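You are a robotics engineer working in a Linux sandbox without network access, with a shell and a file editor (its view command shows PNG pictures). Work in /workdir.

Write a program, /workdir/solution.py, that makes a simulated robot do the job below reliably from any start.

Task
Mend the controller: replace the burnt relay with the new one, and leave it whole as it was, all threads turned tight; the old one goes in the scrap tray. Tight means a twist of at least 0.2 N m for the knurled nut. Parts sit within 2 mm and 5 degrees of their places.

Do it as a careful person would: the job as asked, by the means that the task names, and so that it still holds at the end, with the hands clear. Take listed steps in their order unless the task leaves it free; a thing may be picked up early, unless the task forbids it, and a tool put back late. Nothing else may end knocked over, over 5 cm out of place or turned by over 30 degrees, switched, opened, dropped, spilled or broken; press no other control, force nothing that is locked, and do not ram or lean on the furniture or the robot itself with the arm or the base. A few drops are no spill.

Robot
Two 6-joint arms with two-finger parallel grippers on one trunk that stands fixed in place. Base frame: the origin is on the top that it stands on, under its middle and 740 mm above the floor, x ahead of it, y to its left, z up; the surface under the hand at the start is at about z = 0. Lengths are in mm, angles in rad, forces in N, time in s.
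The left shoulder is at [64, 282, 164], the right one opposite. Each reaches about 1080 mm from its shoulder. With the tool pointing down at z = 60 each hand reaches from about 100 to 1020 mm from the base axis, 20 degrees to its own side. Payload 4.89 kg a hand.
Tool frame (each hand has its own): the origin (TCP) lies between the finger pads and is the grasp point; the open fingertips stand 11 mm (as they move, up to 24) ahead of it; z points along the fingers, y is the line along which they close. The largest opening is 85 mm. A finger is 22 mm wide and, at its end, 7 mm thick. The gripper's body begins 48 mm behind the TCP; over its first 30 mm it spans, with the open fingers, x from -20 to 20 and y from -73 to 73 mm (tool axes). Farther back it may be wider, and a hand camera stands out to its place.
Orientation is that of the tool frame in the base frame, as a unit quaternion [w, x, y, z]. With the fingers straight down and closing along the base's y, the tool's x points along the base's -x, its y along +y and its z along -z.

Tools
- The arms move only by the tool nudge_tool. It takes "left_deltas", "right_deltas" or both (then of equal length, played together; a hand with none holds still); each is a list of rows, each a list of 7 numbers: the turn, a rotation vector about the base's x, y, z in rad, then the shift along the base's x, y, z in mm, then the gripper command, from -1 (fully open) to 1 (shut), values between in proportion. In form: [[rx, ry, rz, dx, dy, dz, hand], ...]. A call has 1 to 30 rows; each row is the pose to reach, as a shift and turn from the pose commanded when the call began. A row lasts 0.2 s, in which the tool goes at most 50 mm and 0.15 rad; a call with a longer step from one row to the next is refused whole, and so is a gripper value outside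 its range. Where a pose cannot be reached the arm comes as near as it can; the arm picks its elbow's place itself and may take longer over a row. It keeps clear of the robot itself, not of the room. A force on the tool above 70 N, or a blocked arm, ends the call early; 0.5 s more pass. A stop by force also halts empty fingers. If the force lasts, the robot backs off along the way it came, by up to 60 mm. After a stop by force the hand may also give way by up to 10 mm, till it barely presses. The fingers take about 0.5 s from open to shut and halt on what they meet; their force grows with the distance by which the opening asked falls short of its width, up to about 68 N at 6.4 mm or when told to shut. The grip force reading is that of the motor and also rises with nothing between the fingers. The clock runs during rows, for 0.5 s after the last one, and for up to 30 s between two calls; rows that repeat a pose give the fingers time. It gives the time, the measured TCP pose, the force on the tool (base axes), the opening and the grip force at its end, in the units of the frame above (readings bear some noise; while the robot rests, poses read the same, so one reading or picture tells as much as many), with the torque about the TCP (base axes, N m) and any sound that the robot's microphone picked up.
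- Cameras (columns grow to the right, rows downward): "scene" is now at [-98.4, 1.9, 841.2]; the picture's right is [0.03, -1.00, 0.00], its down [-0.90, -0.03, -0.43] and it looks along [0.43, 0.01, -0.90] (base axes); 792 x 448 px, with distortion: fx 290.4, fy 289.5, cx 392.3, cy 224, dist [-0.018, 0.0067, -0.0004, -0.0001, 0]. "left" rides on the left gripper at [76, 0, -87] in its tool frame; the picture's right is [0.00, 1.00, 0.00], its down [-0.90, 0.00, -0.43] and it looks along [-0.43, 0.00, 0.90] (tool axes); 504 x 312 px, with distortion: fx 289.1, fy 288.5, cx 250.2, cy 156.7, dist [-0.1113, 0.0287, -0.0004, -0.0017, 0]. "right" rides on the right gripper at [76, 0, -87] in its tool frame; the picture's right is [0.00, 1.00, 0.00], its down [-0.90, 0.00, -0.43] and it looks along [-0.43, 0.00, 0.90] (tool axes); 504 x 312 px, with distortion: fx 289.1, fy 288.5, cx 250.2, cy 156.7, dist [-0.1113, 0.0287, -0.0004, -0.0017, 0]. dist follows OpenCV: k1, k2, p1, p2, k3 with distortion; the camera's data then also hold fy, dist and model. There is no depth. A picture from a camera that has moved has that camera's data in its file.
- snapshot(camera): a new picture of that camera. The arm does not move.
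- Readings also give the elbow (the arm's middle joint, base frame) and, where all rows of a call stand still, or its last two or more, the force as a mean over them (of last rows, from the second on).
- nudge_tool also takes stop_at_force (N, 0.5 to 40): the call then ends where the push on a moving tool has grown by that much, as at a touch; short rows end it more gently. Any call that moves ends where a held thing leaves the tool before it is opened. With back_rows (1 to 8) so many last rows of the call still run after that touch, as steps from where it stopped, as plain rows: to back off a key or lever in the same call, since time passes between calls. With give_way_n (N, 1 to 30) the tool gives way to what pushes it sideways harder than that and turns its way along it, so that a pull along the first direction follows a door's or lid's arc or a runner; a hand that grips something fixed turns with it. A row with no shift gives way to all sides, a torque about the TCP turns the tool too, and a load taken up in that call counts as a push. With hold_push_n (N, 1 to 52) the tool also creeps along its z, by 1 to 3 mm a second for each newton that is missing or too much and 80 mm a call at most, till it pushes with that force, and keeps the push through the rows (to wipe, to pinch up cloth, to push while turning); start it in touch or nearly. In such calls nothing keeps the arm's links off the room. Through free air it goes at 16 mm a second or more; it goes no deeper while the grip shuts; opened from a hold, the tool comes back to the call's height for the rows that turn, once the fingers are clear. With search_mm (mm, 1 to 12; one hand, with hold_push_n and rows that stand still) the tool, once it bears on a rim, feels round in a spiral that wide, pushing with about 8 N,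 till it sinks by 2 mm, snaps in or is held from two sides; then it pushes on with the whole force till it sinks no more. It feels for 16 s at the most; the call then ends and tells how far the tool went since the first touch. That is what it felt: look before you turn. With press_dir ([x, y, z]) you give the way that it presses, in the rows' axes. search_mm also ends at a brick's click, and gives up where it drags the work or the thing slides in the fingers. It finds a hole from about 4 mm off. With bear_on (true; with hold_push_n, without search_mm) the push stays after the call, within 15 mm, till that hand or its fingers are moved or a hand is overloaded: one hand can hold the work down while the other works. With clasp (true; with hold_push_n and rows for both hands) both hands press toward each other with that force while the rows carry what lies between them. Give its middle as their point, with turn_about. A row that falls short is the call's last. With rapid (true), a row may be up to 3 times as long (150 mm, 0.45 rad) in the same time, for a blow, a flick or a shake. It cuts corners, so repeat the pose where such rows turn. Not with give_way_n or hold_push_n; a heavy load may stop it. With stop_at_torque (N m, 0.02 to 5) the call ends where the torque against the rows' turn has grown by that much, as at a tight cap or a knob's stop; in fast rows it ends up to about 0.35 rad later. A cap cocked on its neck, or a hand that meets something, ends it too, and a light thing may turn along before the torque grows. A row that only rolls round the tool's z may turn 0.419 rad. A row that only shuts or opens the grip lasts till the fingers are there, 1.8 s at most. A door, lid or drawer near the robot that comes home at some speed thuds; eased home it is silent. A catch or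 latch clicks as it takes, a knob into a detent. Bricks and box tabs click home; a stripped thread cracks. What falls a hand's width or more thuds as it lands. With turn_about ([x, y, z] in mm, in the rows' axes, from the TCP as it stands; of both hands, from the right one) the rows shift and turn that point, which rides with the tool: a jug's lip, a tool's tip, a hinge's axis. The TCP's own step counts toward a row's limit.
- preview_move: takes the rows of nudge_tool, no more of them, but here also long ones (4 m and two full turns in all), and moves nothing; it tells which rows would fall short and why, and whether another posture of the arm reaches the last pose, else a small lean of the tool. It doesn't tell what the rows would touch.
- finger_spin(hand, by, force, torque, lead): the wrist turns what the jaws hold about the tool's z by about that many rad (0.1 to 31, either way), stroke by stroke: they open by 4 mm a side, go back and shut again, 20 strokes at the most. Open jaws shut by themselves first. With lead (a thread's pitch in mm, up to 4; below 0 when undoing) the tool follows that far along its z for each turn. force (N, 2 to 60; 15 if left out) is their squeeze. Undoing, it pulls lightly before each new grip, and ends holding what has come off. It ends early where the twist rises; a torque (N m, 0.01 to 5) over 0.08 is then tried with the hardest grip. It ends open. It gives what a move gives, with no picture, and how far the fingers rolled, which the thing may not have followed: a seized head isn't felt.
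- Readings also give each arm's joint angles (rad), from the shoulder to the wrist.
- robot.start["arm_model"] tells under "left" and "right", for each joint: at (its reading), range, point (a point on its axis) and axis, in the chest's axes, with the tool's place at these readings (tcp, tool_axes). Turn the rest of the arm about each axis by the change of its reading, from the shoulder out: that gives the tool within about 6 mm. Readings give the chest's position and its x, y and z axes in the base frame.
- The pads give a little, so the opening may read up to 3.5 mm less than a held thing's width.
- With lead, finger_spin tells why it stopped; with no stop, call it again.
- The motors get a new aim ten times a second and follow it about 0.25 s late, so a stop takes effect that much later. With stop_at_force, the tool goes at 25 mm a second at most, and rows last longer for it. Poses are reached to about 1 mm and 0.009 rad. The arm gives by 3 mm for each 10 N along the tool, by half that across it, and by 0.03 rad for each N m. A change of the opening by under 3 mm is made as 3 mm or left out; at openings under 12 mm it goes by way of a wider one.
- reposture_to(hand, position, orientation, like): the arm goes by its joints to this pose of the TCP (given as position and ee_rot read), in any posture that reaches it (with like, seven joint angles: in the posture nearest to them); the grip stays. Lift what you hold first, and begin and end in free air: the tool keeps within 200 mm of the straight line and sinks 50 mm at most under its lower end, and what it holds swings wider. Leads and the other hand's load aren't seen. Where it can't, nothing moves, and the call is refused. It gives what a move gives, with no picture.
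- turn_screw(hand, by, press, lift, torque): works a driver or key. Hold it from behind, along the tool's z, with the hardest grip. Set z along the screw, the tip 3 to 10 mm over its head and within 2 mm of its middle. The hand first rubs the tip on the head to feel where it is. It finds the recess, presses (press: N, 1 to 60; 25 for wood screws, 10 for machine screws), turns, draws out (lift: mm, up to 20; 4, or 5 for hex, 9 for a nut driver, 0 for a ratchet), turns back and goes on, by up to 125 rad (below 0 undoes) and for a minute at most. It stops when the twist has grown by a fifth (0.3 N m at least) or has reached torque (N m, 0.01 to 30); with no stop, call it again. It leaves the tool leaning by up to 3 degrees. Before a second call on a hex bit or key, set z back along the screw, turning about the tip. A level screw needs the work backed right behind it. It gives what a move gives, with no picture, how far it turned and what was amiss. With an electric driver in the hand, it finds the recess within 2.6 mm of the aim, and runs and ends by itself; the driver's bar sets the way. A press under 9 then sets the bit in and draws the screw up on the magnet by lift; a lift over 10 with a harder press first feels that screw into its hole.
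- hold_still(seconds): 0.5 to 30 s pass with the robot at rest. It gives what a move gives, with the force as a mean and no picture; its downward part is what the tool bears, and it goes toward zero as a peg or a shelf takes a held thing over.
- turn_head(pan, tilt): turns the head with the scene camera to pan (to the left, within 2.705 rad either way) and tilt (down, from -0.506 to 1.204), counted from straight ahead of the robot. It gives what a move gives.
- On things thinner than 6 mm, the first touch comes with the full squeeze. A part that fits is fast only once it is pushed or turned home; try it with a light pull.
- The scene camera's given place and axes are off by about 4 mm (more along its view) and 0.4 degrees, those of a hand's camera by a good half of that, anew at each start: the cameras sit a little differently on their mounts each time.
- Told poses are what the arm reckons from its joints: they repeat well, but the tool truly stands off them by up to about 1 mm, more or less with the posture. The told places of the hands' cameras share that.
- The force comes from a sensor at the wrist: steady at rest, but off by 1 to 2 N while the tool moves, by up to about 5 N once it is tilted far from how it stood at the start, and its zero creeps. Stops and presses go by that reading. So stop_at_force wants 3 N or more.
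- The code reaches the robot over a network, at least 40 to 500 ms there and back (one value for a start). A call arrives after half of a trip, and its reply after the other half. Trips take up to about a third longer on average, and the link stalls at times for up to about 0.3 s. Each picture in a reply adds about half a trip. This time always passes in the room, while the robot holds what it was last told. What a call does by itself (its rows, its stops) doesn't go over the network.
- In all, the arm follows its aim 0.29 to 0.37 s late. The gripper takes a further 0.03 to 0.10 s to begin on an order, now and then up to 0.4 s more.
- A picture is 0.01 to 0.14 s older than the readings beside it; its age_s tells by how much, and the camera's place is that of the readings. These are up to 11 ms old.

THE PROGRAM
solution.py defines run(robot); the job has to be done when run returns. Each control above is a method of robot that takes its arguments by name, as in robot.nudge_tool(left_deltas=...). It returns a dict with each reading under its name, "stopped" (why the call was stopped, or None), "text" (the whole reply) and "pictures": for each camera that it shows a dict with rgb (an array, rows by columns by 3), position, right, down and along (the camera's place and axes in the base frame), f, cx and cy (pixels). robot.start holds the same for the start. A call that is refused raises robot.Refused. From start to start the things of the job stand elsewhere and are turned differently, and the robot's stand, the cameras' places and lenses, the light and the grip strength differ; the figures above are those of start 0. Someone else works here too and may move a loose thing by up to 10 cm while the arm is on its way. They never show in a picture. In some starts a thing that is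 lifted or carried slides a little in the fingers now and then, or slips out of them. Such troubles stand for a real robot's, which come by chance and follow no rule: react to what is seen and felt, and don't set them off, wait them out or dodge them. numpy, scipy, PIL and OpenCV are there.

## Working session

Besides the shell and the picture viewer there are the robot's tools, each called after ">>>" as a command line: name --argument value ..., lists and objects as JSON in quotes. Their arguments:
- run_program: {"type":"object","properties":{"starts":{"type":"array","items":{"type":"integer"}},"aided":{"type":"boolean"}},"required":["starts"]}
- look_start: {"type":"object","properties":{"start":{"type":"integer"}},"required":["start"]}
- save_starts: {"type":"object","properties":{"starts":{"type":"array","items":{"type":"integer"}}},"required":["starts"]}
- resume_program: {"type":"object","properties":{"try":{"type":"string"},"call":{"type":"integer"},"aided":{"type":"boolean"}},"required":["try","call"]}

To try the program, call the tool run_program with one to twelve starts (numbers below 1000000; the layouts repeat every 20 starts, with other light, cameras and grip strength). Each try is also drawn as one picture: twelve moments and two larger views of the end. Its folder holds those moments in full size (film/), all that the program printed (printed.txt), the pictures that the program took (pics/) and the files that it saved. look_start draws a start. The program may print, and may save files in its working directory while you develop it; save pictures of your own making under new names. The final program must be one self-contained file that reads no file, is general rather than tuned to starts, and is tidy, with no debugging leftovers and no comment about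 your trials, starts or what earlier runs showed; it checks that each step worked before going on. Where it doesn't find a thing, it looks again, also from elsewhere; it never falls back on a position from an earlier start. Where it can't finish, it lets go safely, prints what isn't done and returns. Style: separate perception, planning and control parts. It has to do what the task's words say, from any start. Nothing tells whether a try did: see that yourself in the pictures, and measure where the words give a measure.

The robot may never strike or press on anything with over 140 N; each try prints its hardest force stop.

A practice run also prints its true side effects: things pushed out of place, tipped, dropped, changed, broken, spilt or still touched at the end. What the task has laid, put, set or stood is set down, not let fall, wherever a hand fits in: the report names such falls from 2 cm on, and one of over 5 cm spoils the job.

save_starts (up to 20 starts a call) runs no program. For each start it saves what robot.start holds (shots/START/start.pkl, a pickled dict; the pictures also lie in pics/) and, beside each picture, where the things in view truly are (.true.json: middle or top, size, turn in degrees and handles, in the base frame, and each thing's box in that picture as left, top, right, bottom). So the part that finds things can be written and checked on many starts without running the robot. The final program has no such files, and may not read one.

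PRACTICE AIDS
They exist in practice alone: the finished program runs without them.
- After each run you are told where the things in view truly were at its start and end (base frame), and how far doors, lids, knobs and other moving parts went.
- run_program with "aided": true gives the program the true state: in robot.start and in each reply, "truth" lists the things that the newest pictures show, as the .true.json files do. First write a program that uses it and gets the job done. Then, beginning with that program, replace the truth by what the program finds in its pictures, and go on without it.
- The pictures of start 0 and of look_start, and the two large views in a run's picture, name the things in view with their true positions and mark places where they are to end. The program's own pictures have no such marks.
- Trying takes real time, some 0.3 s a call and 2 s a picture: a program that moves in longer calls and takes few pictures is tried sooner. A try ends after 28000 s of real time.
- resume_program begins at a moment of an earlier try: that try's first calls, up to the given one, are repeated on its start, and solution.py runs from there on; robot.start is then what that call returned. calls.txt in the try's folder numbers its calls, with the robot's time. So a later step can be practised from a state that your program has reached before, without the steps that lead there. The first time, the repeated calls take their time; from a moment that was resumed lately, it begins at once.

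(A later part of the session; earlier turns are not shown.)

```bash
cd /workdir; cat dev/src/d_find.py
```

```text
def plan_view(view, image, middle, radius, cell):
    """The image as seen from straight above, on the level through `middle`; [i, j] is x, y."""
    steps = np.arange(-radius, radius + cell / 2, cell)
    points = middle + np.stack(np.meshgrid(steps, steps, [0.0], indexing="ij"), axis=-1)[:, :, 0]
    return view.read(image, view.project(points)), points


def sightings(view, colour, size, middle, radius, most=4):
    """Poses on the level through `middle` at which a patch of that colour and size shows."""
    cell = max(min(size) / 14, radius / 200)
    patch, points = plan_view(view, getattr(view, colour), middle, radius + max(size) / 2, cell)
    clear, _ = plan_view(view, view.clear, middle, radius + max(size) / 2, cell)
    patch += 0.5 * (1 - clear)
    half = int(np.hypot(*size) / 2 / cell) + 5
    x, y = np.mgrid[-half:half + 1, -half:half + 1] * cell
    yaws = np.arange(0, np.pi / 2 if size[0] == size[1] else np.pi, min(size) / max(size) / 6 + 2 * DEG)
    scores = []
    for yaw in yaws:
        outside = np.maximum(abs(x * np.cos(yaw) + y * np.sin(yaw)) - size[0] / 2,
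                             abs(y * np.cos(yaw) - x * np.sin(yaw)) - size[1] / 2) / cell
        inner, ring = outside < -0.5, abs(outside - 2) < 1.5
        scores.append(cv2.filter2D(patch, -1, (inner / inner.sum() - 0.5 * ring / ring.sum()).astype(np.float32)))
    best, best_yaw = np.max(scores, axis=0), yaws[np.argmax(scores, axis=0)]
    best[length(points - middle) > radius] = 0
    poses = []
    while len(poses) < most and best.max() > 0.55:
        peak = np.unravel_index(best.argmax(), best.shape)
        poses.append(shift(*points[peak]) @ turn(z=best_yaw[peak]))
        best[length(points - points[peak]) < 0.6 * max(size)] = 0
    return poses


def find_controller(view):
    """The closed controller's rough pose: two gold nuts on a dark lid, with the mat around it."""
    labels, count = ndimage.label(view.gold)
    middles = ndimage.center_of_mass(view.gold, labels, range(1, count + 1))
    spots = [view.on_level(middle[::-1], NUT_SEAT + 7)[0]
             for middle, area in zip(middles, np.bincount(labels.ravel())[1:]) if area > 15]
    best, best_score = None, 1.2
    for right, left in itertools.combinations(sorted(spots, key=lambda spot: spot[1]), 2):
        misfit = abs(length(left - right) - np.ptp(STUD_YS))
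        if misfit < 10:
            pose = shift(*(right + left)[:2] / 2) @ turn(z=bearing(left - right) - np.pi / 2)
            lid = view.share(view.grey, carried(pose, corners((-32, 32), range(-75, 76, 15), [71])))
            score = lid + view.share(view.mat, carried(pose, circle(150))) - misfit / 40
            if score > best_score:
                best, best_score = pose, score
    return best


def slid(part, pose, scale=1):
    """Guesses along a part's length, which its long edges leave open."""
    return [pose @ shift(y=n * scale * part.size[1] / 60) for n in (0, -1, 1, -2, 2, -3, 3)]


def find_level(view, part, near, radius):
    """Likely poses of a part that rests the right way up on the mat, with their edge shares."""
    found = []
    for guess in sightings(view, part.colour, part.size[:2], np.array([*near[:2], part.size[2]]), radius):
        pose, _ = fit([view], part.outlines[:1], guess @ shift(z=-part.size[2] / 2), LEVEL, reaches=(14, 8, 4, 2))
        found.append(best_fit([view], part.outlines, slid(part, pose), LEVEL, reaches=(3, 2, 1.5)))
    return found


def label_match(view, pose):
    """How much the relay's top looks like its label, 40A, written along the relay's -y."""
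    label = np.zeros((112, 112), np.uint8)
    for stroke in ([(32, 72), (32, 40), (14, 64), (38, 64)], [(72, 72), (85, 40), (98, 72)], [(76, 64), (94, 64)]):
        cv2.polylines(label, [np.array(stroke)], False, 255, 6)
    cv2.ellipse(label, (54, 56), (9, 16), 0, 0, 360, 255, 6)
    label = cv2.GaussianBlur(label, (0, 0), 2.5)[6:-6:2, 6:-6:2]
    row, column = np.mgrid[6:106:2, 6:106:2]
    points = np.stack([14 - row / 4, 14 - column / 4, 13 + 0 * row], axis=-1)
    top = view.read(view.channels["light"], view.project(carried(pose, points)))
    return np.corrcoef(top.ravel() + 1e-6 * row.ravel(), label.ravel())[0, 1]


def top_warmth(view, pose):
    """Red less blue, all over a relay's top."""
    top = corners(range(-10, 11), range(-10, 11), [13])
    return view.read(view.channels["warm"], view.project(carried(pose, top)))


def scorch(view, pose):
    """How plainly a relay's top shows the orange ring of a burn."""
    return np.percentile(top_warmth(view, pose), 90) / 80


def top_match(view, pose):
    return max(3 * (label_match(view, pose) - 0.3), scorch(view, pose) - 0.4)


def find_burnt(view, relays):
    """The scorched relay, or None, and its seat. The relays' labels read away from the blue one."""
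    burnt = max(relays, key=lambda relay: scorch(view, relay.pose))
    blue = min(relays, key=lambda relay: top_warmth(view, relay.pose).mean())
    return burnt if scorch(view, burnt.pose) > 0.3 else None, burnt.seat @ turn(z=np.pi * (blue.seat[1, 3] < 0))


def pin_match(view, pose):
    """How plainly gold pins show where this pose has them; two of the four may be hidden."""
    gold = view.channels["gold"]
    pins = view.read(gold, view.project(carried(pose, PINS))).reshape(4, -1).mean(axis=1)
    around = view.read(gold, view.project(place_of(pose) + circle(26)))
    return (np.sort(pins)[-2] + pins.mean() - 2 * np.median(around)) / 80


def find_relay(view, part, near, radius):
    """Likely poses of a relay on the mat, on whichever face it rests, with their edge shares."""
    found = []
    for top in sightings(view, part.colour, (28, 28), np.array([*near[:2], 28]), radius):
        middle = view.project(place_of(top))
        guesses = [moved_to(top @ turn(z=yaw * DEG), view.on_level(middle, height)[0])
                   for height in (14, 21) for yaw in (0, -30, 30)]
        cube, share = best_fit([view], part.outlines[:1], guesses, LEVEL, reaches=(12, 8, 5, 3))
        if share < 0.4:
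            continue
        options = []
        for quarter, (tilt, roll) in itertools.product(range(4), ((0, 0), (1, 0), (1, 1), (2, 0))):
            attitude = cube @ turn(z=quarter * np.pi / 2) @ turn(x=tilt * np.pi / 2) @ turn(z=roll * np.pi / 2)
            height = part.resting(attitude, 0, 0)[2, 3]
            pose = moved_to(attitude, view.on_level(view.project(place_of(cube)), height)[0])
            pose, _ = fit([view], part.outlines[:1], pose, LEVEL, reaches=(3,))
            options.append((pin_match(view, pose) if tilt else top_match(view, pose), pose))
        evidence, pose = max(options, key=lambda option: option[0])
        pose, share = fit([view], part.outlines, pose, LEVEL, reaches=(3, 2, 1.5))
        found.append((pose, share if evidence > 0.25 else share / 2))
    return found


def surface_samples(points, count, random):
    """Points spread over the convex body with these corners, and their normals."""
    hull = ConvexHull(points)
    facets = points[hull.simplices]
    areas = length(np.cross(facets[:, 1] - facets[:, 0], facets[:, 2] - facets[:, 0]))
    chosen = np.searchsorted(areas.cumsum(), (np.arange(count) + 0.5) * areas.sum() / count)
    weights = random.dirichlet([0.6] * 3, count)
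    return (weights[..., None] * facets[chosen]).sum(axis=1), hull.equations[chosen, :3]


def colour_fits(views, masks, part, near, possible):
    """Poses of any tilt in which the part's surface falls on the masks, with scores, the best first."""
    def fill(points):
        return np.mean([view.read(mask, view.project(points)) for view, mask in zip(views, masks)], axis=0)

    random = np.random.default_rng(0)
    probes, normals = surface_samples(part.shell[0].points, 90, random)
    steps = np.arange(-200, 200, 5)
    grid = corners(near[0] + steps, near[1] + steps, range(5, 115, 5))
    odds = (fill(grid) * possible(grid)).clip(0.01) ** 4
    places = random.choice(grid, 600, p=odds / odds.sum())
    turns = Rotation.from_quat(random.normal(size=(len(places), 4))).as_matrix()
    scores = np.full(len(places), -np.inf)
    for spread in np.geomspace(0.8, 0.04, 70):
        new_places = places + random.normal(size=places.shape) * spread * max(part.size) / 6
        new_turns = Rotation.from_rotvec(random.normal(size=places.shape) * spread).as_matrix() @ turns
        points = new_places[:, None] + probes @ new_turns.transpose(0, 2, 1)
        upward = 0.15 + (new_turns[:, 2] @ normals.T).clip(-0.1)
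        new_scores = np.average(fill(points), 1, upward) + 0.02 * points[..., 2].min(axis=1).clip(None, 0)
        better = (new_scores > scores) & possible(new_places)
        places[better], turns[better], scores[better] = new_places[better], new_turns[better], new_scores[better]
        kept = np.argsort(-scores)[:max(len(scores) - 10, 200)]
        places, turns, scores = places[kept], turns[kept], scores[kept]
    return [(shift(*place) @ turn(*Rotation.from_matrix(matrix).as_rotvec()), score)
            for place, matrix, score in zip(places, turns, scores)]


def relay_signs(views, pose):
    """How plainly the two best views show a relay's pins or its top."""
    return np.sort([pin_match(view, pose) + max(top_match(view, pose), 0) * (pose[2, 2] > 0.5) for view in views])[-2:]


def right_way_round(views, part, pose):
    """Of the poses that fill the same room, the one that pins, holes or marks speak for, else the likeliest."""
    def evidence(twin):
        likely = 0.1 * (twin[2, 2] + min(part.lowest(twin) + 2, 0)) - 0.03 * gap(twin, before)[1]
        if part.legs:
            return likely + relay_signs(views, twin).mean()
        matches, seen = match_all(views, part.shell, twin, 2)
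        return likely + ((abs(edge_misses(matches, twin)) < 1.5).sum() - seen / 2) / 50

    before = pose if part.pose is None else part.pose
    middle = part.shell[0].points.mean(axis=0)
    turns = [turn(*vector) for vector in Rotation.create_group("O").as_rotvec()]
    return max((pose @ about(middle, t) for t in turns if np.allclose(abs(carried(t, part.size)), part.size, atol=3)),
               key=evidence)


def find_anyhow(views, part, near, likely, others, possible):
    """The pose of a part that may lie at any height and tilt, from views from several sides, or None."""
    def merit(found):
        covered = [view.clear * view.silhouette(carried(found[0], body[0].points)) for view in views]
        colour = np.mean([(mask * area).sum() / (area.sum() + 1) for mask, area in zip(masks, covered)])
        return (found[1] + colour / 2) * (sum(area.sum() > 200 for area in covered) > 1)

    masks = [np.float32(view.clear * (view.likeness[part.colour] - 0.4)) for view in views]
    for (view, mask), other in itertools.product(zip(views, masks), others):
        mask *= 1 - view.silhouette(carried(other.pose, other.shell[0].points))
    rough = []
    for pose, score in colour_fits(views, masks, part, near, possible):
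        if score > 0.05 and len(rough) < 9 and sum(gap(pose, other)[0] < 25 for other in rough) < 3:
            rough.append(pose)
    if not rough + likely:
        return None
    guesses = likely + [pose @ turn(y=roll * DEG) for pose in rough for roll in range(0, 180, 30)]
    guesses += [levelled(pose, tops) for pose in rough for tops in (SIDES, [UP])]
    body = [outline for outline in part.shell if not outline.channel]
    reaches = np.geomspace(4 + min(part.size) / 4, 1.5, 6)
    pose, _ = max((fit(views, body, guess, ANYHOW, reaches=reaches) for guess in guesses), key=merit)
    pose, _ = max((fit(views, body, guess, ANYHOW, reaches=(6, 3, 1.5)) for guess in slid(part, pose, 3)), key=merit)
    found = best_fit(views, part.shell, slid(part, right_way_round(views, part, pose)), ANYHOW, reaches=(2, 1.5))
    return found[0] if merit(found) > 0.92 else None


def find_perched(views, relay, perches):
    """The pose of a relay that rests on something as dark as itself, near one of these points, or None."""
    guesses = [shift(*perch + 16 * UP) @ turn(z=yaw * DEG) for perch in perches for yaw in (0, 30, 60)]
    if not guesses:
        return None
    pose, _ = best_fit(views, relay.shell, guesses, ANYHOW, reaches=(10, 6, 3, 1.5))
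    pose, share = fit(views, relay.shell, right_way_round(views, relay, pose), ANYHOW, reaches=(4, 2, 1.5))
    return pose if share > 0.58 and relay_signs(views, pose).min() > 0.3 else None


def hints(view, part, near, radius):
    """Places on the mat where a far view shows something of the part's colour and size."""
    side = min(part.size), max(part.size)
    tops = sightings(view, part.colour, side, np.array([*near[:2], part.size[2]]), radius, most=60)
    around = [view.share(view.mat, carried(top, circle(max(part.size) / 2 + 22))) for top in tops]
    return [place_of(tops[n]) for n in np.argsort(around)[::-1] if around[n] > 0.6]


def find(view, part, near, radius, possible):
    """The pose of a part that lies level on the mat within `radius` of `near`, or None."""
    found = (find_relay if part.legs else find_level)(view, part, near, radius)
    found = [(share, pose) for pose, share in found if share > 0.62 and possible(pose)]
    if not found:
        return None
    pose = max(found, key=lambda entry: entry[0])[1]
    if part.legs or part.pose is None:
        return pose
    return min((pose, pose @ turn(z=np.pi)), key=lambda twin: gap(twin, part.pose)[1])


def find_gripped(view, part, expected):
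    """The tool-frame pose of a part that is gripped but still rests where it lay."""
    pose, share = fit([view], part.outlines, view.tool @ expected, (0.2, 0.2, 0, 0, 0, 0.1 * DEG),
                      reaches=(4, 3, 2, 1.5))
    return inv(view.tool) @ pose if share > 0.5 else expected


def find_carried(view, part, expected):
    """The tool-frame pose of a carried part: its weight may have drawn it down, a touch turned it."""
    best = partial(best_fit, [view], part.outlines, reaches=(6, 4, 2, 1.5))
    pose, share = best([shift(z=-z) @ view.tool @ expected for z in (0, 4, 8, 12)], (0.04, 0.04, 3, 0, 0, 0))
    if share < 0.65:
        guesses = [view.tool @ shift(x, 0, z) @ about((0, 0, 18), turn(y=tilt * DEG)) @ expected
                   for x, z, tilt in corners((0, -5, 5), (0, 5), (0, -10, 10))]
        turned, turned_share = best(guesses, (0.5, 0.05, 0.5, 0, 3 * DEG, 0), axes=view.tool)
        if turned_share > max(share + 0.25, 0.75):
            pose, share = turned, turned_share
    return inv(view.tool) @ pose if share > 0.45 else expected


def sees_in_tray(view, tray, part):
    """Whether the tray's red floor shows all over, save where the part is believed to lie."""
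    floor = carried(tray.pose, corners(range(-40, 41, 10), range(-50, 51, 10), [TRAY_FLOOR - tray.size[2] / 2]))
    body = carried(part.pose, corners(*[(-8, 0, 8)] * 3))
    return view.share(view.red, floor) > 0.6 and view.share(view.red, body) < 0.3


def sees_tray(view, tray):
    """Whether red floor shows all round the place where the tray's middle is believed to be."""
    return view.share(view.red, carried(tray.pose, circle(38, z=TRAY_FLOOR - tray.size[2] / 2))) > 0.75
```

```bash
cd /workdir; cat dev/src/e_plan.py dev/src/f_control.py
```

```text
# ======================================================================================
# Planning
# ======================================================================================

class Arm:
    """What an arm's build implies for a pose of its tool."""

    def __init__(self, model, chest):
        points, axes = np.array(model["point"]), np.array(model["axis"])
        tcp, along = np.array(model["tcp"]), np.array(model["tool_axes"])[2]
        self.foot, self.shoulder = points[0, :2], points[0] + chest
        self.upper_arm, self.forearm = length(np.cross(np.diff(points[2:5], axis=0), axes[1]))
        self.hand_length = (tcp - points[5]) @ along
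        self.offset = (tcp - self.hand_length * along - points[0]) @ axes[1]
        self.roll_limit = model["range"][6][1] - 0.17
        # the wrist keeps this far from the mast, the other arm's foot and its own
        self.pillars = [(np.zeros(2), 165), (self.foot * [1, -1], 250), (self.foot, 275)]

    def wrist(self, tool):
        """The wrist's middle, the way from there to the forearm's end and the arm's side."""
        middle = place_of(tool) - self.hand_length * tool[:3, 2]
        out = middle[:2] - self.foot
        heading = bearing(out) - np.arcsin(np.clip(self.offset / length(out), -1, 1))
        side = np.array([-np.sin(heading), np.cos(heading), 0.0])
        back = np.cross(side, tool[:3, 2])
        return middle, back / length(back), -np.sign(self.offset) * side

    def roll(self, tool):
        """The angle of the last joint, counted anticlockwise as seen from behind the tool."""
        back = self.wrist(tool)[1]
        return np.arctan2(back @ tool[:3, 1], back @ tool[:3, 0])

    def between(self, start, end, step, turn_step):
        """Poses on the straight way, turning the way round that the last joint allows."""
        way = place_of(end) - place_of(start)
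        lean = swing(start[:3, 2], end[:3, 2])
        unrolled = moved_to(turn(*lean) @ start, place_of(end))
        twist = self.roll(start) + wrapped(self.roll(unrolled) - self.roll(start)) - self.roll(end)
        count = int(max(length(way) / step, np.hypot(length(lean), twist) / turn_step)) + 1
        return [moved_to(turn(*lean * t) @ start @ turn(z=twist * t), place_of(start) + way * t)
                for t in np.arange(1, count + 1) / count]

    def suits(self, tool):
        """Whether the pose is well within reach and keeps the wrist off the robot itself."""
        middle = self.wrist(tool)[0][:2]
        return (all(length(middle - pillar) > radius for pillar, radius in self.pillars)
                and length(middle - self.foot) < 790 and abs(self.roll(tool)) <= self.roll_limit + 0.02)

    def links(self, tool):
        """Points on the underside of the wrist and the forearm, which feel no touch."""
        middle, back, side = self.wrist(tool)
        end = middle + 100 * back + 127 * side
        span = length(self.shoulder - end)
        inward = (self.shoulder - end) / span
        cosine = (self.forearm ** 2 + span ** 2 - self.upper_arm ** 2) / (2 * self.forearm * span)
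        bend = np.arccos(np.clip(cosine, -1, 1))
        raised = np.cross(inward, side)
        to_elbow = inward * np.cos(bend) + raised * np.sign(raised[2]) * np.sin(bend)
        balls = np.r_[[middle], np.linspace(middle + 100 * back, end, 3), end + np.outer((70, 140, 210), to_elbow)]
        return np.concatenate(balls[:, None] + 78 * HALF_BALL)

    def bulk(self, tool, opening):
        """Points that fill the hand and bound the arm."""
        half, tip = opening / 2, fingertip(opening)
        jaw = filled([((-11, 11), (half, half + 11), (tip - 38, tip)),
                      ((-14, 14), (half, half + 30), (tip - 70, tip - 44))])
        return np.r_[carried(tool, np.r_[jaw, jaw * [1, -1, 1], HAND_BODY]), self.links(tool)]


def filled(boxes, spacing=18):
    return np.concatenate([corners(*(np.linspace(a, b, int((b - a) / spacing) + 2) for a, b in box))
                           for box in boxes])


def finger_ends(tool, opening):
    half, tip = opening / 2, fingertip(opening)
    return carried(tool, filled([((-11, 11), (y, y + 8), (tip - 30, tip)) for y in (half, -half - 8)], 7))


def off_the_mat(tool, opening):
    """The tool, raised as far as its fingers need to clear the mat."""
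    return shift(z=max(1 - finger_ends(tool, opening)[:, 2].min(), 0)) @ tool


HAND_BODY = filled([((-20, 20), (-73, 73), (-78, -48)), ((-36, 36), (-36, 36), (-290, -95)),
                    ((-57, -32), (-18, 18), (-120, -81)), ((32, 96), (-21, 21), (-113, -81))])
HALF_BALL = np.concatenate([circle(np.sin(n * 30 * DEG), z=-np.cos(n * 30 * DEG), count=1 + 5 * n) for n in range(4)])
TALLEST = 280.0
HOVER = 60.0                                    # from where a part is looked at before it is taken
HELPER_ROOM = (-75, 75), (-200, 0), (0, 1)      # beside the controller, kept free for the second hand
MOST_LEAN = 46 * DEG
LEAN_COST = 200.0


class Bench:
    """A height map of the bench: what pictures have not shown to be bare mat counts as occupied."""

    CELL = 5.0
    CORNER = np.array([-150.0, -700.0])

    def __init__(self, parts, left_foot, right_foot):
        self.cells = self.CORNER + self.CELL * np.moveaxis(np.mgrid[:200, :300], 0, -1)
        self.unknown = np.full(self.cells.shape[:2], TALLEST)
        self.back = self.cells[..., 0].max()        # posts and rails stand behind the mat's far edge
        self.parts = parts
        self.controller = None
        self.by_robot = sum(length(self.cells - middle) < radius
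                            for middle, radius in ((left_foot, 200), (right_foot, 200), ((0, 0), 120))) > 0
        # what it costs to put something down in a cell: the hands are cramped close to the robot
        self.awkward = sum(12 * np.maximum(radius - length(self.cells - middle), 0)
                           for middle, radius in ((left_foot, 315), (right_foot, 335), ((0, 0), 205)))
        self.awkward += 12 * np.maximum(110 - self.cells[..., 0], 0) + np.maximum(-self.cells[..., 1], 0)

    def avoid(self, pose):
        """Note that a part could not be taken from here."""
        self.awkward += 400 * (length(self.cells - pose[:2, 3]) < 50)

    def carve(self, view):
        """Nothing stands where the mat shows through."""
        mat = view.mat.astype(np.float32)
        for level in np.r_[0:100:8, 100:TALLEST:20]:
            higher = self.unknown > level
            points = np.c_[self.cells[higher], np.full(higher.sum(), level)]
            self.unknown[higher] = np.where(view.read(mat, view.project(points)) > 0.5, level, self.unknown[higher])
        bands, _ = ndimage.label((self.unknown == 0).sum(axis=1) * self.CELL > 60)
        if bands.any():
            self.back = self.cells[bands == np.bincount(bands)[1:].argmax() + 1, 0, 0].max()

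    def explain(self, pose, box, margin):
        """Forget the unknown bulk around something that is now known."""
        (x0, x1), (y0, y1), (z0, z1) = box
        wider = (x0 - margin, x1 + margin), (y0 - margin, y1 + margin), (z0 - margin, z1 + margin)
        self.unknown[self._footprint(pose, wider)] = 0

    def _index(self, points):
        index = np.round((np.asarray(points)[..., :2] - self.CORNER) / self.CELL).astype(int)
        return tuple(np.moveaxis(np.clip(index, 0, np.array(self.unknown.shape) - 1), -1, 0))

    def _footprint(self, pose, box):
        rows, columns = self._index(carried(pose, corners(*box)))
        mask = np.zeros(self.unknown.shape, np.uint8)
        return cv2.fillConvexPoly(mask, cv2.convexHull(np.c_[columns, rows].astype(np.int32)), 1) > 0

    def _solids(self, without):
        solids = [] if self.controller is None else [(self.controller, box) for box in OPEN_CONTROLLER]
        return solids + [(part.pose, box) for part in self.parts if part is not without and part.pose is not None
                         for box in part.bulk or [part.box()]]

    def _known_heights(self, without):
        heights = np.zeros(self.unknown.shape)
        for pose, box in self._solids(without):
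            heights = np.maximum(heights, self._footprint(pose, box) * carried(pose, corners(*box))[:, 2].max())
        return heights

    def heights(self, without=None):
        """The fronts of unknown things are taken to rise straight up to a bin's height, and then to lean back."""
        heights = np.pad(ndimage.median_filter(self.unknown, 3)[1:-1, 1:-1], 1, constant_values=TALLEST)
        heights = np.minimum(heights, 80 + self.CELL * ndimage.distance_transform_edt(heights > 0, (2, 40)))
        return ndimage.maximum_filter(np.maximum(heights, self._known_heights(without)), 3)

    def intrusion(self, heights, points, margin):
        """How deep the points reach into what stands on the bench, or nearer to it than the margin."""
        below = heights[self._index(points)]
        return max(0.0, (below + np.where(below > 0, margin, 0) - points[:, 2]).max())

    def crowding(self, points, without):
        """How deep the points reach into the sides of known things, or nearer to them than 2 mm."""
        depth = -2.0
        for pose, box in self._solids(without):
            local, (low, high) = carried(inv(pose), points), np.transpose(box)
            depth = max(depth, np.minimum(local - low, high - local).min(axis=1).max())
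        return depth + 2

    def open_at(self, place):
        """Whether a part could lie here, rather than be printed on something that stands here."""
        return np.median(self.unknown[self._index(place + circle(45))]) < 20

    def bare_at(self, place, part):
        """Whether the part could lie on the mat here."""
        return self.open_at(place) and self.crowding([(*place[:2], 2)], part) < 2

    def accounts_for(self, place, part):
        """Whether what the head sees at this place is rather the robot itself or another known thing."""
        return self.by_robot[self._index(place)] or self.crowding([(*place[:2], 2)], part) > 2

    def was_clear(self, places):
        """Whether nothing unknown stood at these places, so that a part can have fallen there."""
        return ndimage.maximum_filter(self.unknown, 5)[self._index(places)] < places[..., 2]

    def perches(self, part, near):
        """Points on top of the known things around a place."""
        points = np.array([*near[:2], 0]) + corners(range(-50, 51, 10), range(-50, 51, 10), [0])
        points[:, 2] = self._known_heights(part)[self._index(points)]
        return points[points[:, 2] > 30]

    def free_places(self, part, attitudes, near):
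        """Poses in which the part can be set on the bare mat, the handiest first."""
        taken = (self.heights(part) > 0) | self._footprint(self.controller, HELPER_ROOM)
        room = ndimage.distance_transform_edt(~taken) * self.CELL
        spots = self.cells[::4, ::4][room[::4, ::4] > 25]
        places = []
        for cost, attitude in attitudes:
            origin = part.resting(attitude, 0, 0)
            outline = carried(origin, filled([part.box()], 30))[:, :2]
            clearance = room[self._index(spots[:, None] + outline)].min(axis=1)
            costs = (cost + length(spots - near[:2]) + 8 * np.maximum(40 - clearance, 0)
                     + self.awkward[self._index(spots)])
            places += [(c, shift(*spot) @ origin) for c, spot in zip(costs[clearance > 12], spots[clearance > 12])]
        return cheapest_first(places)

    def overreach(self, arm, tool):
        """By how much the arm comes too near to the bench's back."""
        return max(arm.bulk(tool, 85)[:, 0].max() + 30 - self.back, 0)

    def allows(self, heights, arm, tool):
        """Whether the arm behind the hand has room, at this pose and drawn back from it."""
        back = tool @ shift(z=-HOVER)
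        return (arm.suits(tool) and not self.overreach(arm, back)
                and not self.intrusion(heights, np.r_[arm.links(tool), arm.links(back)], 2))

    def kept_clear(self, arm, tool):
        """The pose, moved so that the wrist keeps off the robot itself and the bench's back."""
        for pillar, radius in arm.pillars:
            out = arm.wrist(tool)[0][:2] - pillar
            tool = shift(*out * max((radius + 10) / length(out) - 1, 0)) @ tool
        return shift(x=-self.overreach(arm, tool)) @ tool

    def route(self, arm, start, goal, opening, load=None, load_pose=None):
        """Way points that lead up, across and down, as low as is safe."""
        heights = ndimage.maximum_filter(self.heights(load), 5)
        across = [self.kept_clear(arm, pose) for pose in arm.between(start, goal, 40, 0.28)[:-1]]
        best = None
        for level in np.arange(max(start[2, 3], min(goal[2, 3], 200)), 400, 15):
            way = [shift(z=max(level - pose[2, 3], 0)) @ pose for pose in (start, *across, goal)]
            points = [arm.bulk(pose, opening) for pose in way]
            if load:
                points += [carried(pose @ load_pose, filled([load.box()])) for pose in way]
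            cost = 20 * self.intrusion(heights, np.concatenate(points), 12) + level
            if best is None or cost < best[0]:
                best = cost, way
            if cost == level:
                break
        return (best[1] if best else across) + [goal]


def cheapest_first(options):
    return [option for _, option in sorted(options, key=lambda entry: entry[0])]


def alike(tool, other):
    """Whether two tool poses put the fingers in much the same places."""
    return gap(tool, other)[0] < 9 and abs(np.diag(inv(tool) @ other)).min() > np.cos(20 * DEG)


def grasp_pose(part, grip, closing, approach, along=0.0):
    tool = shift(*carried(part.pose @ shift(y=along), grip.spot) + approach * (grip.bite - fingertip(grip.width)))
    tool[:3, :3] = np.c_[np.cross(closing, approach), closing, approach]
    return tool


def grasps_from_above(part, grips=None, leans=(0,), plays=(0,)):
    """Grasps with their costs, closing along those of the part's axes that do not stand steeply."""
    grasps = []
    for grip, sign, lean in itertools.product(grips or part.grips, (1, -1), leans):
        closing, handle = sign * part.pose[:3, :3] @ grip.axis, part.pose[:3, :3] @ (grip.spot * (grip.axis == 0))
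        if abs(closing[2]) > 0.75:
            continue
        down = closing * closing[2] - UP
        approach = turn(*closing * lean)[:3, :3] @ down / length(down)
        if approach @ handle <= -0.75 * length(handle):
            grasps += [(grip.cost + LEAN_COST * length(swing(approach, -UP)) + abs(along),
                        grasp_pose(part, grip, closing, approach, along)) for along in {grip.play * n for n in plays}]
    return grasps


def any_grasps(part):
    """Grasps of all kinds; a lean costs as much when the part is laid down as when it is taken."""
    grasps = []
    for cost, tool in grasps_from_above(part, None, np.array([0, 15, -15, 30, -30, 44, -44]) * DEG, (0, 1, -1)):
        later = LEAN_COST * min(length(swing(-tool[:3, 2], part.pose[:3, :3] @ top)) for top in part.tops)
        for x in (0, 6, -6):
            wanted = tool @ shift(x=x)
            grasp = off_the_mat(wanted, part.opening_for(tool))
            grasps.append((np.hypot(cost, later) + 5 * abs(x) + 25 * gap(grasp, wanted)[0], grasp))
    return grasps


def stands(relay):
    return relay.pose[2, 2] > 0.7


def relay_grasps(relay):
    """Grasps that lead on to plugging the relay in.

    A standing relay is taken so that the fingers stay out of the gaps to its neighbours; any other
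    half way between its upper face and the one that is to come up next.
    """
    if stands(relay):
        return grasps_from_above(relay, relay.grips[:1])
    faces = [relay.pose[:3, 2]] if relay.pose[2, 2] > -0.7 else [*relay.pose[:3, :2].T, *-relay.pose[:3, :2].T]
    tools = [grasp_pose(relay, relay.grips[0], np.cross(UP, face), -(UP + face) / np.sqrt(2)) for face in faces]
    return [(0, shift(z=2) @ tool @ shift(z=1.5)) for tool in tools]


def yawed(attitude, count=12, cost=40):
    """The attitude turned about the upright in even steps, with costs for turning."""
    return [(cost * abs(wrapped(yaw)), turn(z=yaw) @ attitude) for yaw in np.arange(count) * 2 * np.pi / count]


def laid_flat(part, tool, load_pose):
    """The attitude nearest to lying flat that a hand can give its load without leaning too far."""
    flat = levelled(tool @ load_pose, part.tops, -tool[:3, 2])
    lean = swing((flat @ inv(load_pose))[:3, 2], -UP)
    return turn(*lean * (1 - MOST_LEAN / max(length(lean), MOST_LEAN))) @ flat


def lookouts(place, height=170, yaws=range(0, 360, 30)):
    """Tool poses, with costs, from which the hand's camera has a clear view of the place."""
    return [(2 * abs(x - 15) + abs(y), shift(place[0], place[1], height) @ turn(z=yaw * DEG) @ DOWN @ shift(x, y))
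            for yaw, x, y in corners(yaws, (15, -55, 65), (0, -70, 70, -140, 140))]


# ======================================================================================
# Control
# ======================================================================================

ROW_TIME = 0.2


class Link:
    """Passes calls to the robot and keeps its newest readings."""

    def __init__(self, robot):
        self.robot = robot
        self.reply = robot.start
        self.hands = [Hand(self, side) for side in ("left", "right")]

    def call(self, name, **arguments):
        try:
            self.reply = getattr(self.robot, name)(**arguments)
        except self.robot.Refused as refusal:
            raise Trouble(f"the robot refused a move: {refusal}") from None
        fell_short = "out of reach" in self.reply["text"]
        if self.reply["stopped"] or fell_short or name != "nudge_tool":
            for hand in self.hands:
                hand.aim = hand.pose
        for hand in self.hands:
            hand.check_load()
        if fell_short:
            raise Blocked("a pose was out of reach")
        return self.reply["stopped"]

    def heard(self, sound):
        return any(line.startswith("heard") and sound in line for line in self.reply["text"].splitlines())

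    def picture(self, camera):
        return self.robot.snapshot(camera=camera)["pictures"][camera]


class Hand:
    """One arm with its gripper and camera."""

    def __init__(self, link, side):
        self.link, self.side = link, side
        self.arm = Arm(link.reply["arm_model"][side], link.reply["chest position"])
        self.aim = self.pose                # the pose last asked for
        self.trail = [self.aim]             # the poses of the last move
        self.asked_opening = 85.0
        self.mount_error = np.eye(4)        # of the camera
        self.load = None                    # the part held,
        self.load_pose = None               # its pose in the tool frame
        self.load_width = None              # and the opening that it keeps

    def reading(self, name):
        return np.array(self.link.reply[f"{self.side}_{name}"], float)

    @property
    def pose(self):
        pose = shift(*self.reading("position"))
        pose[:3, :3] = Rotation.from_quat(np.roll(self.reading("ee_rot"), -1)).as_matrix()
        return pose

    @property
    def force(self):
        return self.reading("wrist_force")

    @property
    def opening(self):
        return float(self.reading("gripper_width"))

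    def look(self):
        return View(self.link.picture(self.side), self.mount_error, self.pose, self.opening)

    def check_load(self):
        if self.load and self.opening < self.load_width - 3:
            part, self.load = self.load, None
            part.pose, part.fitted, part.fallen = self.pose @ self.load_pose, False, True
            raise Trouble(f"the {part.name} slipped out of the fingers")

    def _rows(self, poses):
        """The rows for these poses; their rotation vectors run on past a half turn."""
        grip = float(np.clip(1 - 2 * self.asked_opening / 85, -1, 1))
        rows, last = [], np.zeros(3)
        for pose in poses:
            short = turn_of(pose @ inv(self.aim))
            long = short * (1 - 2 * np.pi / max(length(short), 1e-9))
            last = short if length(short - last) <= length(long - last) else long
            rows.append([*map(float, last), *map(float, place_of(pose) - place_of(self.aim)), grip])
        return rows

    def reaches(self, poses):
        """Whether the robot finds that it can go through these poses; nothing moves."""
        route = [self.aim]
        for pose in poses:
            route += self.arm.between(route[-1], pose, 250, 1.2)
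        rows = self._rows(route[1:])
        while len(rows) > 30:
            del rows[1:-3:3]
        try:
            reply = self.link.robot.preview_move(**{f"{self.side}_deltas": rows})
        except self.link.robot.Refused:
            return False
        return "fall short" not in reply["text"]

    def play(self, poses, **options):
        """Go through closely spaced poses. Gives the reason if the robot stops early."""
        while poses:
            batch = list(itertools.takewhile(lambda pose: gap(self.aim, pose)[1] < 2.9, poses[:30]))
            rows, poses, self.aim = self._rows(batch), poses[len(batch):], batch[-1]
            stopped = self.link.call("nudge_tool", **{f"{self.side}_deltas": rows}, **options)
            if stopped:
                return stopped
        return None

    def move(self, *targets, speed=200, rest=0, **options):
        """Go straight from target to target. Gives the reason if the robot stops early."""
        poses = [self.aim]
        for target in targets:
            if target is targets[-1] or not np.allclose(target, poses[-1]):
                poses += self.arm.between(poses[-1], target, speed * ROW_TIME, 0.145)
        self.trail = poses
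        return self.play(poses[1:] + poses[-1:] * rest, **options)

    def go(self, *targets, **options):
        """A move through free air. If it is stopped, the hand goes a little way back."""
        stopped = self.move(*targets, **options)
        if stopped:
            reached = np.argmin([np.dot(gap(self.pose, pose), (1, 200)) for pose in self.trail])
            self.move(*self.trail[:max(reached, 1)][:-4:-1], speed=80)
            raise Blocked(f"a move was stopped: {stopped}")

    def settle(self, target, speed=60):
        """A move through free air that ends at rest."""
        self.go(target, speed=speed, rest=2)

    def feel(self, target, force=5, speed=25):
        """Move toward the target; True if a touch ends the move."""
        return bool(self.move(target, speed=speed, stop_at_force=force))

    def lower_onto(self, tool, force=4):
        """Sink till touching, which is expected at this pose; True if it came."""
        return self.feel(shift(z=5) @ tool, force) or self.feel(shift(z=-6) @ tool, force, speed=8)

    def set_opening(self, opening):
        self.asked_opening = opening
        self.move(self.aim)

    def roll(self, angle, rise=0.0, then=(), axis=None, **options):
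        """Turn about the upright through `axis` while rising, then go to the further heights."""
        start = self.aim
        count = int(abs(angle) / 0.41) + 1
        steps = [(angle * n / count, rise * n / count) for n in range(1, count + 1)]
        steps += [(angle, rise + extra) for extra in then]
        axis = place_of(start) if axis is None else axis
        poses = [shift(z=z) @ about(axis, turn(z=a)) @ start for a, z in steps]
        rows, self.aim = self._rows(poses), poses[-1]
        return self.link.call("nudge_tool", **{f"{self.side}_deltas": rows}, **options)
```

```bash
cd /workdir; cat dev/src/g_work.py
```

```text
# ======================================================================================
# Handling parts
# ======================================================================================

OVER_PLACE = 22.0       # from where a part is lowered by feel
RELEASE_GAP = 12.0


class Worker:
    """Finds, takes, carries and sets down parts."""

    def __init__(self, robot, parts):
        self.link = Link(robot)
        self.left, self.right = self.link.hands
        self.bench = Bench(parts, self.left.arm.foot, self.right.arm.foot)
        self.busy = {self.left, self.right}         # hands that are not at rest beside the work
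        self.chosen = None                          # the tool pose that a hand is being taken to
        self.botched = []                           # those after which something went wrong

    # ---- moving and looking

    def rest(self, hand):
        if hand in self.busy:
            foot = hand.arm.foot
            self.travel(hand, shift(foot[0] + 370, foot[1] + 100 * np.sign(foot[1]), 350) @ DOWN, alone=False)
            self.busy.discard(hand)

    def make_room_for(self, hand):
        self.rest(self.right if hand is self.left else self.left)

    def route(self, hand, goal):
        width = max(hand.opening, hand.asked_opening)
        return self.bench.route(hand.arm, hand.aim, goal, width, hand.load, hand.load_pose)

    def travel(self, hand, goal, opening=None, alone=True):
        if alone:
            self.make_room_for(hand)
        if opening is not None:
            hand.asked_opening = opening
        self.busy.add(hand)
        hand.go(*self.route(hand, goal), speed=120 if hand.load else 220, rest=1)

    def look(self, hand):
        view = hand.look()
        self.bench.carve(view)
        return view

    def glance(self):
        view = View(self.link.picture("scene"))
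        self.bench.carve(view)
        return view

    def overview(self):
        self.rest(self.right)
        self.rest(self.left)
        return self.glance()

    def choose(self, hand, options, part=None, leeway=12):
        """Of tool poses with costs, the best that the hand can take up, touching nothing but the part."""
        heights = self.bench.heights(part)
        rated = []
        for cost, tool in options:
            opening = hand.load_width + RELEASE_GAP if hand.load else part.opening_for(tool) if part else 85
            intrusion = self.bench.intrusion(heights, hand.arm.bulk(tool, opening), 2)
            failures = sum(alike(tool, other) for other in self.botched)
            if intrusion < leeway and failures < 3 and self.bench.allows(heights, hand.arm, tool):
                if intrusion:
                    cost += 15 * intrusion + 60 * self.bench.crowding(finger_ends(tool, opening), part)
                roll = hand.arm.roll(tool)
                cost += 15 * abs(roll - hand.arm.roll(hand.aim)) + 60 * (abs(roll) > 2.6)
                rated.append((cost + 150 * failures, tool))
        if rated:
            self.make_room_for(hand)
        for tool in cheapest_first(rated)[:12]:
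            if self.can_reach(hand, tool):
                self.chosen = tool
                return tool
        return None

    def can_reach(self, hand, tool):
        """Whether the arm can come to the pose, draw back from it and rise."""
        back = tool @ shift(z=-HOVER)
        way_in = self.route(hand, shift(z=OVER_PLACE) @ tool if hand.load else back)
        return hand.reaches([*way_in, tool, back, shift(z=max(200 - back[2, 3], 0)) @ back])

    def look_from(self, options, hands):
        for hand in hands:
            tool = self.choose(hand, options)
            if tool is not None:
                self.travel(hand, tool, None if hand.load else 85)
                self.chosen = None
                return self.look(hand)
        return None

    def look_over(self, place):
        return self.look_from(lookouts(place), self.link.hands)

    def look_around(self, place):
        """Views of the place from several sides, all with the same camera."""
        sides = [lookouts(place, 190, (yaw, yaw - 25, yaw + 25)) for yaw in (-150, -60, 30, 120)]
        for hand in self.link.hands:
            views = [view for options in sides if (view := self.look_from(options, [hand]))]
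            if len(views) > 1:
                return views
        return []

    # ---- finding

    def look_alikes(self, part):
        """The other parts in sight that a picture may show in the same colour."""
        def is_alike(other):
            in_sight = not other.fitted or other.name == "lid"
            return other.size == part.size or in_sight and (other.colour == "grey") == (part.colour == "grey")

        placed = [other for other in self.bench.parts if other.pose is not None and not other.fallen]
        return [other for other in placed if other is not part and other.grips and is_alike(other)]

    def is_other(self, part, pose):
        return any(other.size == part.size and gap(pose, other.pose)[0] < 13 for other in self.look_alikes(part))

    def spot(self, view, part, near, radius):
        """Look for a part that lies level on the mat; True if its pose is now known."""
        def possible(pose):
            return not part.grips or self.bench.bare_at(place_of(pose), part) and not self.is_other(part, pose)

        pose = find(view, part, near, radius, possible)
        if pose is not None:
            part.pose, part.fallen = pose, False
            self.bench.explain(pose, part.box(), 14)
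        return pose is not None

    def spot_anyhow(self, views, part, near):
        """Look for a part that may lie anyhow; True if its pose is now known."""
        likely = [] if part.pose is None else [part.pose]
        likely += [self.bench.controller @ part.seat @ shift(z=z) for z in (0, 8) if part.seat is not None]
        pose = find_anyhow(views, part, near, likely, self.look_alikes(part), self.bench.was_clear)
        if pose is None and part.legs and part.fallen:
            pose = find_perched(views, part, self.bench.perches(part, near))
        if pose is None or self.is_other(part, pose):
            return False
        flat = part.resting(levelled(pose, part.tops), *pose[:2, 3])
        part.fallen = length(carried(flat - pose, part.shell[0].points)).max() > 3.5
        part.pose = pose if part.fallen else flat
        self.bench.explain(pose, part.box(), 8)
        return True

    def look_for(self, part, place, closely, leads):
        """True if the part shows near the place. Otherwise other places worth a look are added to `leads`."""
        view = None if closely and part.fallen else self.look_over(place)
        if view and not part.fallen and self.spot(view, part, place, 170):
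            return True
        views = self.look_around(place) if closely and part.grips else []
        if views and self.spot_anyhow(views, part, place) or any(self.spot(v, part, place, 110) for v in views):
            return True
        for view in filter(None, [view, *views]):
            leads.extend(filter(self.bench.open_at, hints(view, part, place, 220)[:1]))
        return False

    def search(self, part):
        """Look at the last known place, then where the head sees a hint, then all over the bench."""
        near = place_of(self.bench.controller if part.pose is None else part.pose)
        visited, leads = [], []

        def found_at(places):
            while places and len(visited) < 12:
                place = places.pop(0)
                if all(length(place[:2] - other[:2]) > 35 for other in visited):
                    visited.append(place)
                    if self.look_for(part, place, True, leads):
                        return True
            return False

        if part.pose is not None and found_at([near]):
            return
        from_afar = hints(self.overview(), part, near, 450)
        if found_at([place for place in from_afar if not self.bench.accounts_for(place, part)][:3] + leads):
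            return
        for step in np.r_[circle(120, count=6), circle(270, count=12)]:
            if self.look_for(part, near + step, False, leads) or found_at(leads):
                return
        raise Lost(f"the {part.name} cannot be found")

    # ---- taking and setting down

    def pick(self, hand, part, grasps, leeway=12):
        """Take a loose part after a fresh look at it; False if none of the grasps fits."""
        tool, searched = self.choose(hand, grasps(part), part, leeway), False
        for _ in range(6):
            if tool is None:
                return False
            self.travel(hand, tool @ shift(z=-HOVER), part.opening_for(tool))
            if not part.fallen:
                if not self.spot(self.look(hand), part, place_of(part.pose), 130) and not searched:
                    searched = True
                    self.search(part)
                if part.fallen:
                    raise Trouble(f"the {part.name} does not lie level")
                tool = self.choose(hand, grasps(part), part, leeway)
            if tool is not None and np.less(gap(tool @ shift(z=-HOVER), hand.aim), (20, 20 * DEG)).all():
                self.grasp(hand, part, tool)
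                self.lift(hand)
                self.chosen = None
                return True
        raise Trouble(f"the {part.name} does not stay where it was seen")

    def take(self, part):
        """Get a loose part into either hand, in any way. Gives the hand."""
        for leeway, hand in itertools.product((12, 40), self.link.hands):
            if hand.load is part or self.pick(hand, part, any_grasps, leeway):
                return hand
        part.fallen = True
        raise Trouble(f"no hand can get at the {part.name}")

    @staticmethod
    def botch(part, what):
        """The trouble to raise for a failed grasp; a loose part is then looked for afresh."""
        part.fallen = not part.fitted
        return Trouble(f"{what} the {part.name}")

    def grasp(self, hand, part, tool):
        hand.settle(tool @ shift(z=-38 if part.fallen else -22), speed=150)
        if hand.feel(tool):
            near_side = carried(inv(hand.pose) @ part.pose, part.shell[0].points)[:, 2].min()
            if gap(hand.pose, tool)[0] > 6 and (part.fallen or fingertip(hand.opening) - near_side < 5):
                raise self.botch(part, "the fingers met something on the way to")
            hand.go(hand.aim @ shift(z=-1.5))
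        self.close_on(hand, part)

    def close_on(self, hand, part):
        hand.set_opening(0)
        if abs(hand.opening - part.grip_of(hand.pose).width) > 3:
            raise self.botch(part, "the fingers did not get")
        self.note_load(hand, part)

    @staticmethod
    def note_load(hand, part):
        """The closing fingers centre the part and square it up."""
        held, grip, pads = inv(hand.pose) @ part.pose, part.grip_of(hand.pose), 18 * UP
        axis = held[:3, :3] @ grip.axis
        axis *= np.sign(axis[1])
        centred = shift(*axis * (axis @ (pads - carried(held, grip.spot)))) @ held
        hand.load_pose = find_gripped(hand.look(), part, about(pads, turn(*swing(axis, SIDES[1]))) @ centred)
        hand.load, hand.load_width = part, hand.opening

    def lift(self, hand):
        """Raise the held part, by feel, till it is clear of all around it."""
        part, start = hand.load, hand.aim
        body = carried(part.pose, filled([part.box()]))
        clear = shift(z=max(self.bench.intrusion(self.bench.heights(part), body, 5), 12)) @ start
        if hand.feel(clear, 6) and hand.feel(clear, 7):
            hand.feel(start, 10)
            self.release(hand, part.pose)
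            raise self.botch(part, "something holds back")
        part.fitted = False

    @staticmethod
    def check_grip(hand):
        """See how the part sits in the fingers now. Gives the view."""
        view = hand.look()
        hand.load_pose = find_carried(view, hand.load, hand.load_pose)
        return view

    @staticmethod
    def release(hand, pose):
        hand.load.pose, hand.load = pose, None
        hand.set_opening(hand.load_width + RELEASE_GAP)
        hand.settle(hand.aim @ shift(z=-HOVER), speed=150)

    def set_down(self, hand, pose):
        """Lower the held part from above its place till it rests there, and let go."""
        tool = off_the_mat(pose @ inv(hand.load_pose), hand.load_width)
        hand.go(shift(z=hand.aim[2, 3] - tool[2, 3]) @ tool, speed=150)
        if hand.lower_onto(tool) and hand.pose[2, 3] - tool[2, 3] > 4:
            hand.lower_onto(tool, force=14)
        if hand.pose[2, 3] - tool[2, 3] > 14:
            raise Trouble(f"the {hand.load.name} met something above its place")
        self.release(hand, pose)

    def set_aside(self, hand, attitude=None, next_grasps=grasps_from_above):
        """Set the held part on a free spot of the mat, where the left hand can take it as wanted."""
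        part = hand.load
        heights = self.bench.heights(part)

        def free(arm, tool):
            if not self.bench.allows(heights, arm, tool):
                return False
            points = np.concatenate([arm.bulk(tool @ shift(z=-back), hand.load_width + RELEASE_GAP)
                                     for back in (0, HOVER)])
            return self.bench.intrusion(heights, points + 10 * UP, 16) == 0

        attitudes = yawed(laid_flat(part, hand.pose, hand.load_pose) if attitude is None else attitude)
        refused = []
        for pose in self.bench.free_places(part, attitudes, place_of(hand.pose @ hand.load_pose)):
            tool = pose @ inv(hand.load_pose)
            if sum(gap(pose, other)[0] < 50 for other in refused) > 2 or not free(hand.arm, tool):
                continue
            later = [grasp for _, grasp in next_grasps(replace(part, pose=pose)) if free(self.left.arm, grasp)]
            if not later:
                continue
            if self.can_reach(hand, tool) and any(hand is self.right or self.can_reach(hand, g) for g in later[:3]):
                self.travel(hand, shift(z=OVER_PLACE) @ tool)
                self.check_grip(hand)
                return self.set_down(hand, pose)
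            refused.append(pose)
        raise Trouble(f"there is no room to set the {part.name} down")

    def fetch(self, part, grasps=grasps_from_above):
        """Get a loose part into the left hand, moving it to a handier spot first if need be."""
        for _ in range(4):
            if self.pick(self.left, part, grasps):
                return
            self.bench.avoid(part.pose)
            self.set_aside(self.take(part), next_grasps=grasps)
        raise Trouble(f"the left hand cannot get at the {part.name}")

    @staticmethod
    def relax(hand):
        """Stop pushing or pulling, and let go of anything that still sits in the controller."""
        if gap(hand.aim, hand.pose)[0] > 1.2:
            hand.go(hand.pose, speed=40)
        if hand.load and hand.load.fitted:
            hand.load = None
        if not hand.load and hand.asked_opening < hand.opening - 1:
            hand.set_opening(min(hand.opening + 9, 85))

    def blame(self, trouble):
        """Be slow to choose the last pose again, and never do so if the way there was blocked."""
        if self.chosen is not None:
            blocked = isinstance(trouble, Blocked) or "leant on" in self.link.reply["text"]
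            self.botched += [self.chosen] * (3 if blocked else 1)
        self.chosen = None

    def back_off(self):
        """After a step that went wrong: free the fingers and draw them clear of the work."""
        for hand in self.busy:
            self.relax(hand)
            if hand.aim[2, 3] < 150:
                hand.feel(shift(z=45) @ hand.aim if hand.load else hand.aim @ shift(z=-45), 15)

    def empty_hands(self):
        for hand in self.link.hands:
            if hand.load:
                self.set_aside(hand)
```

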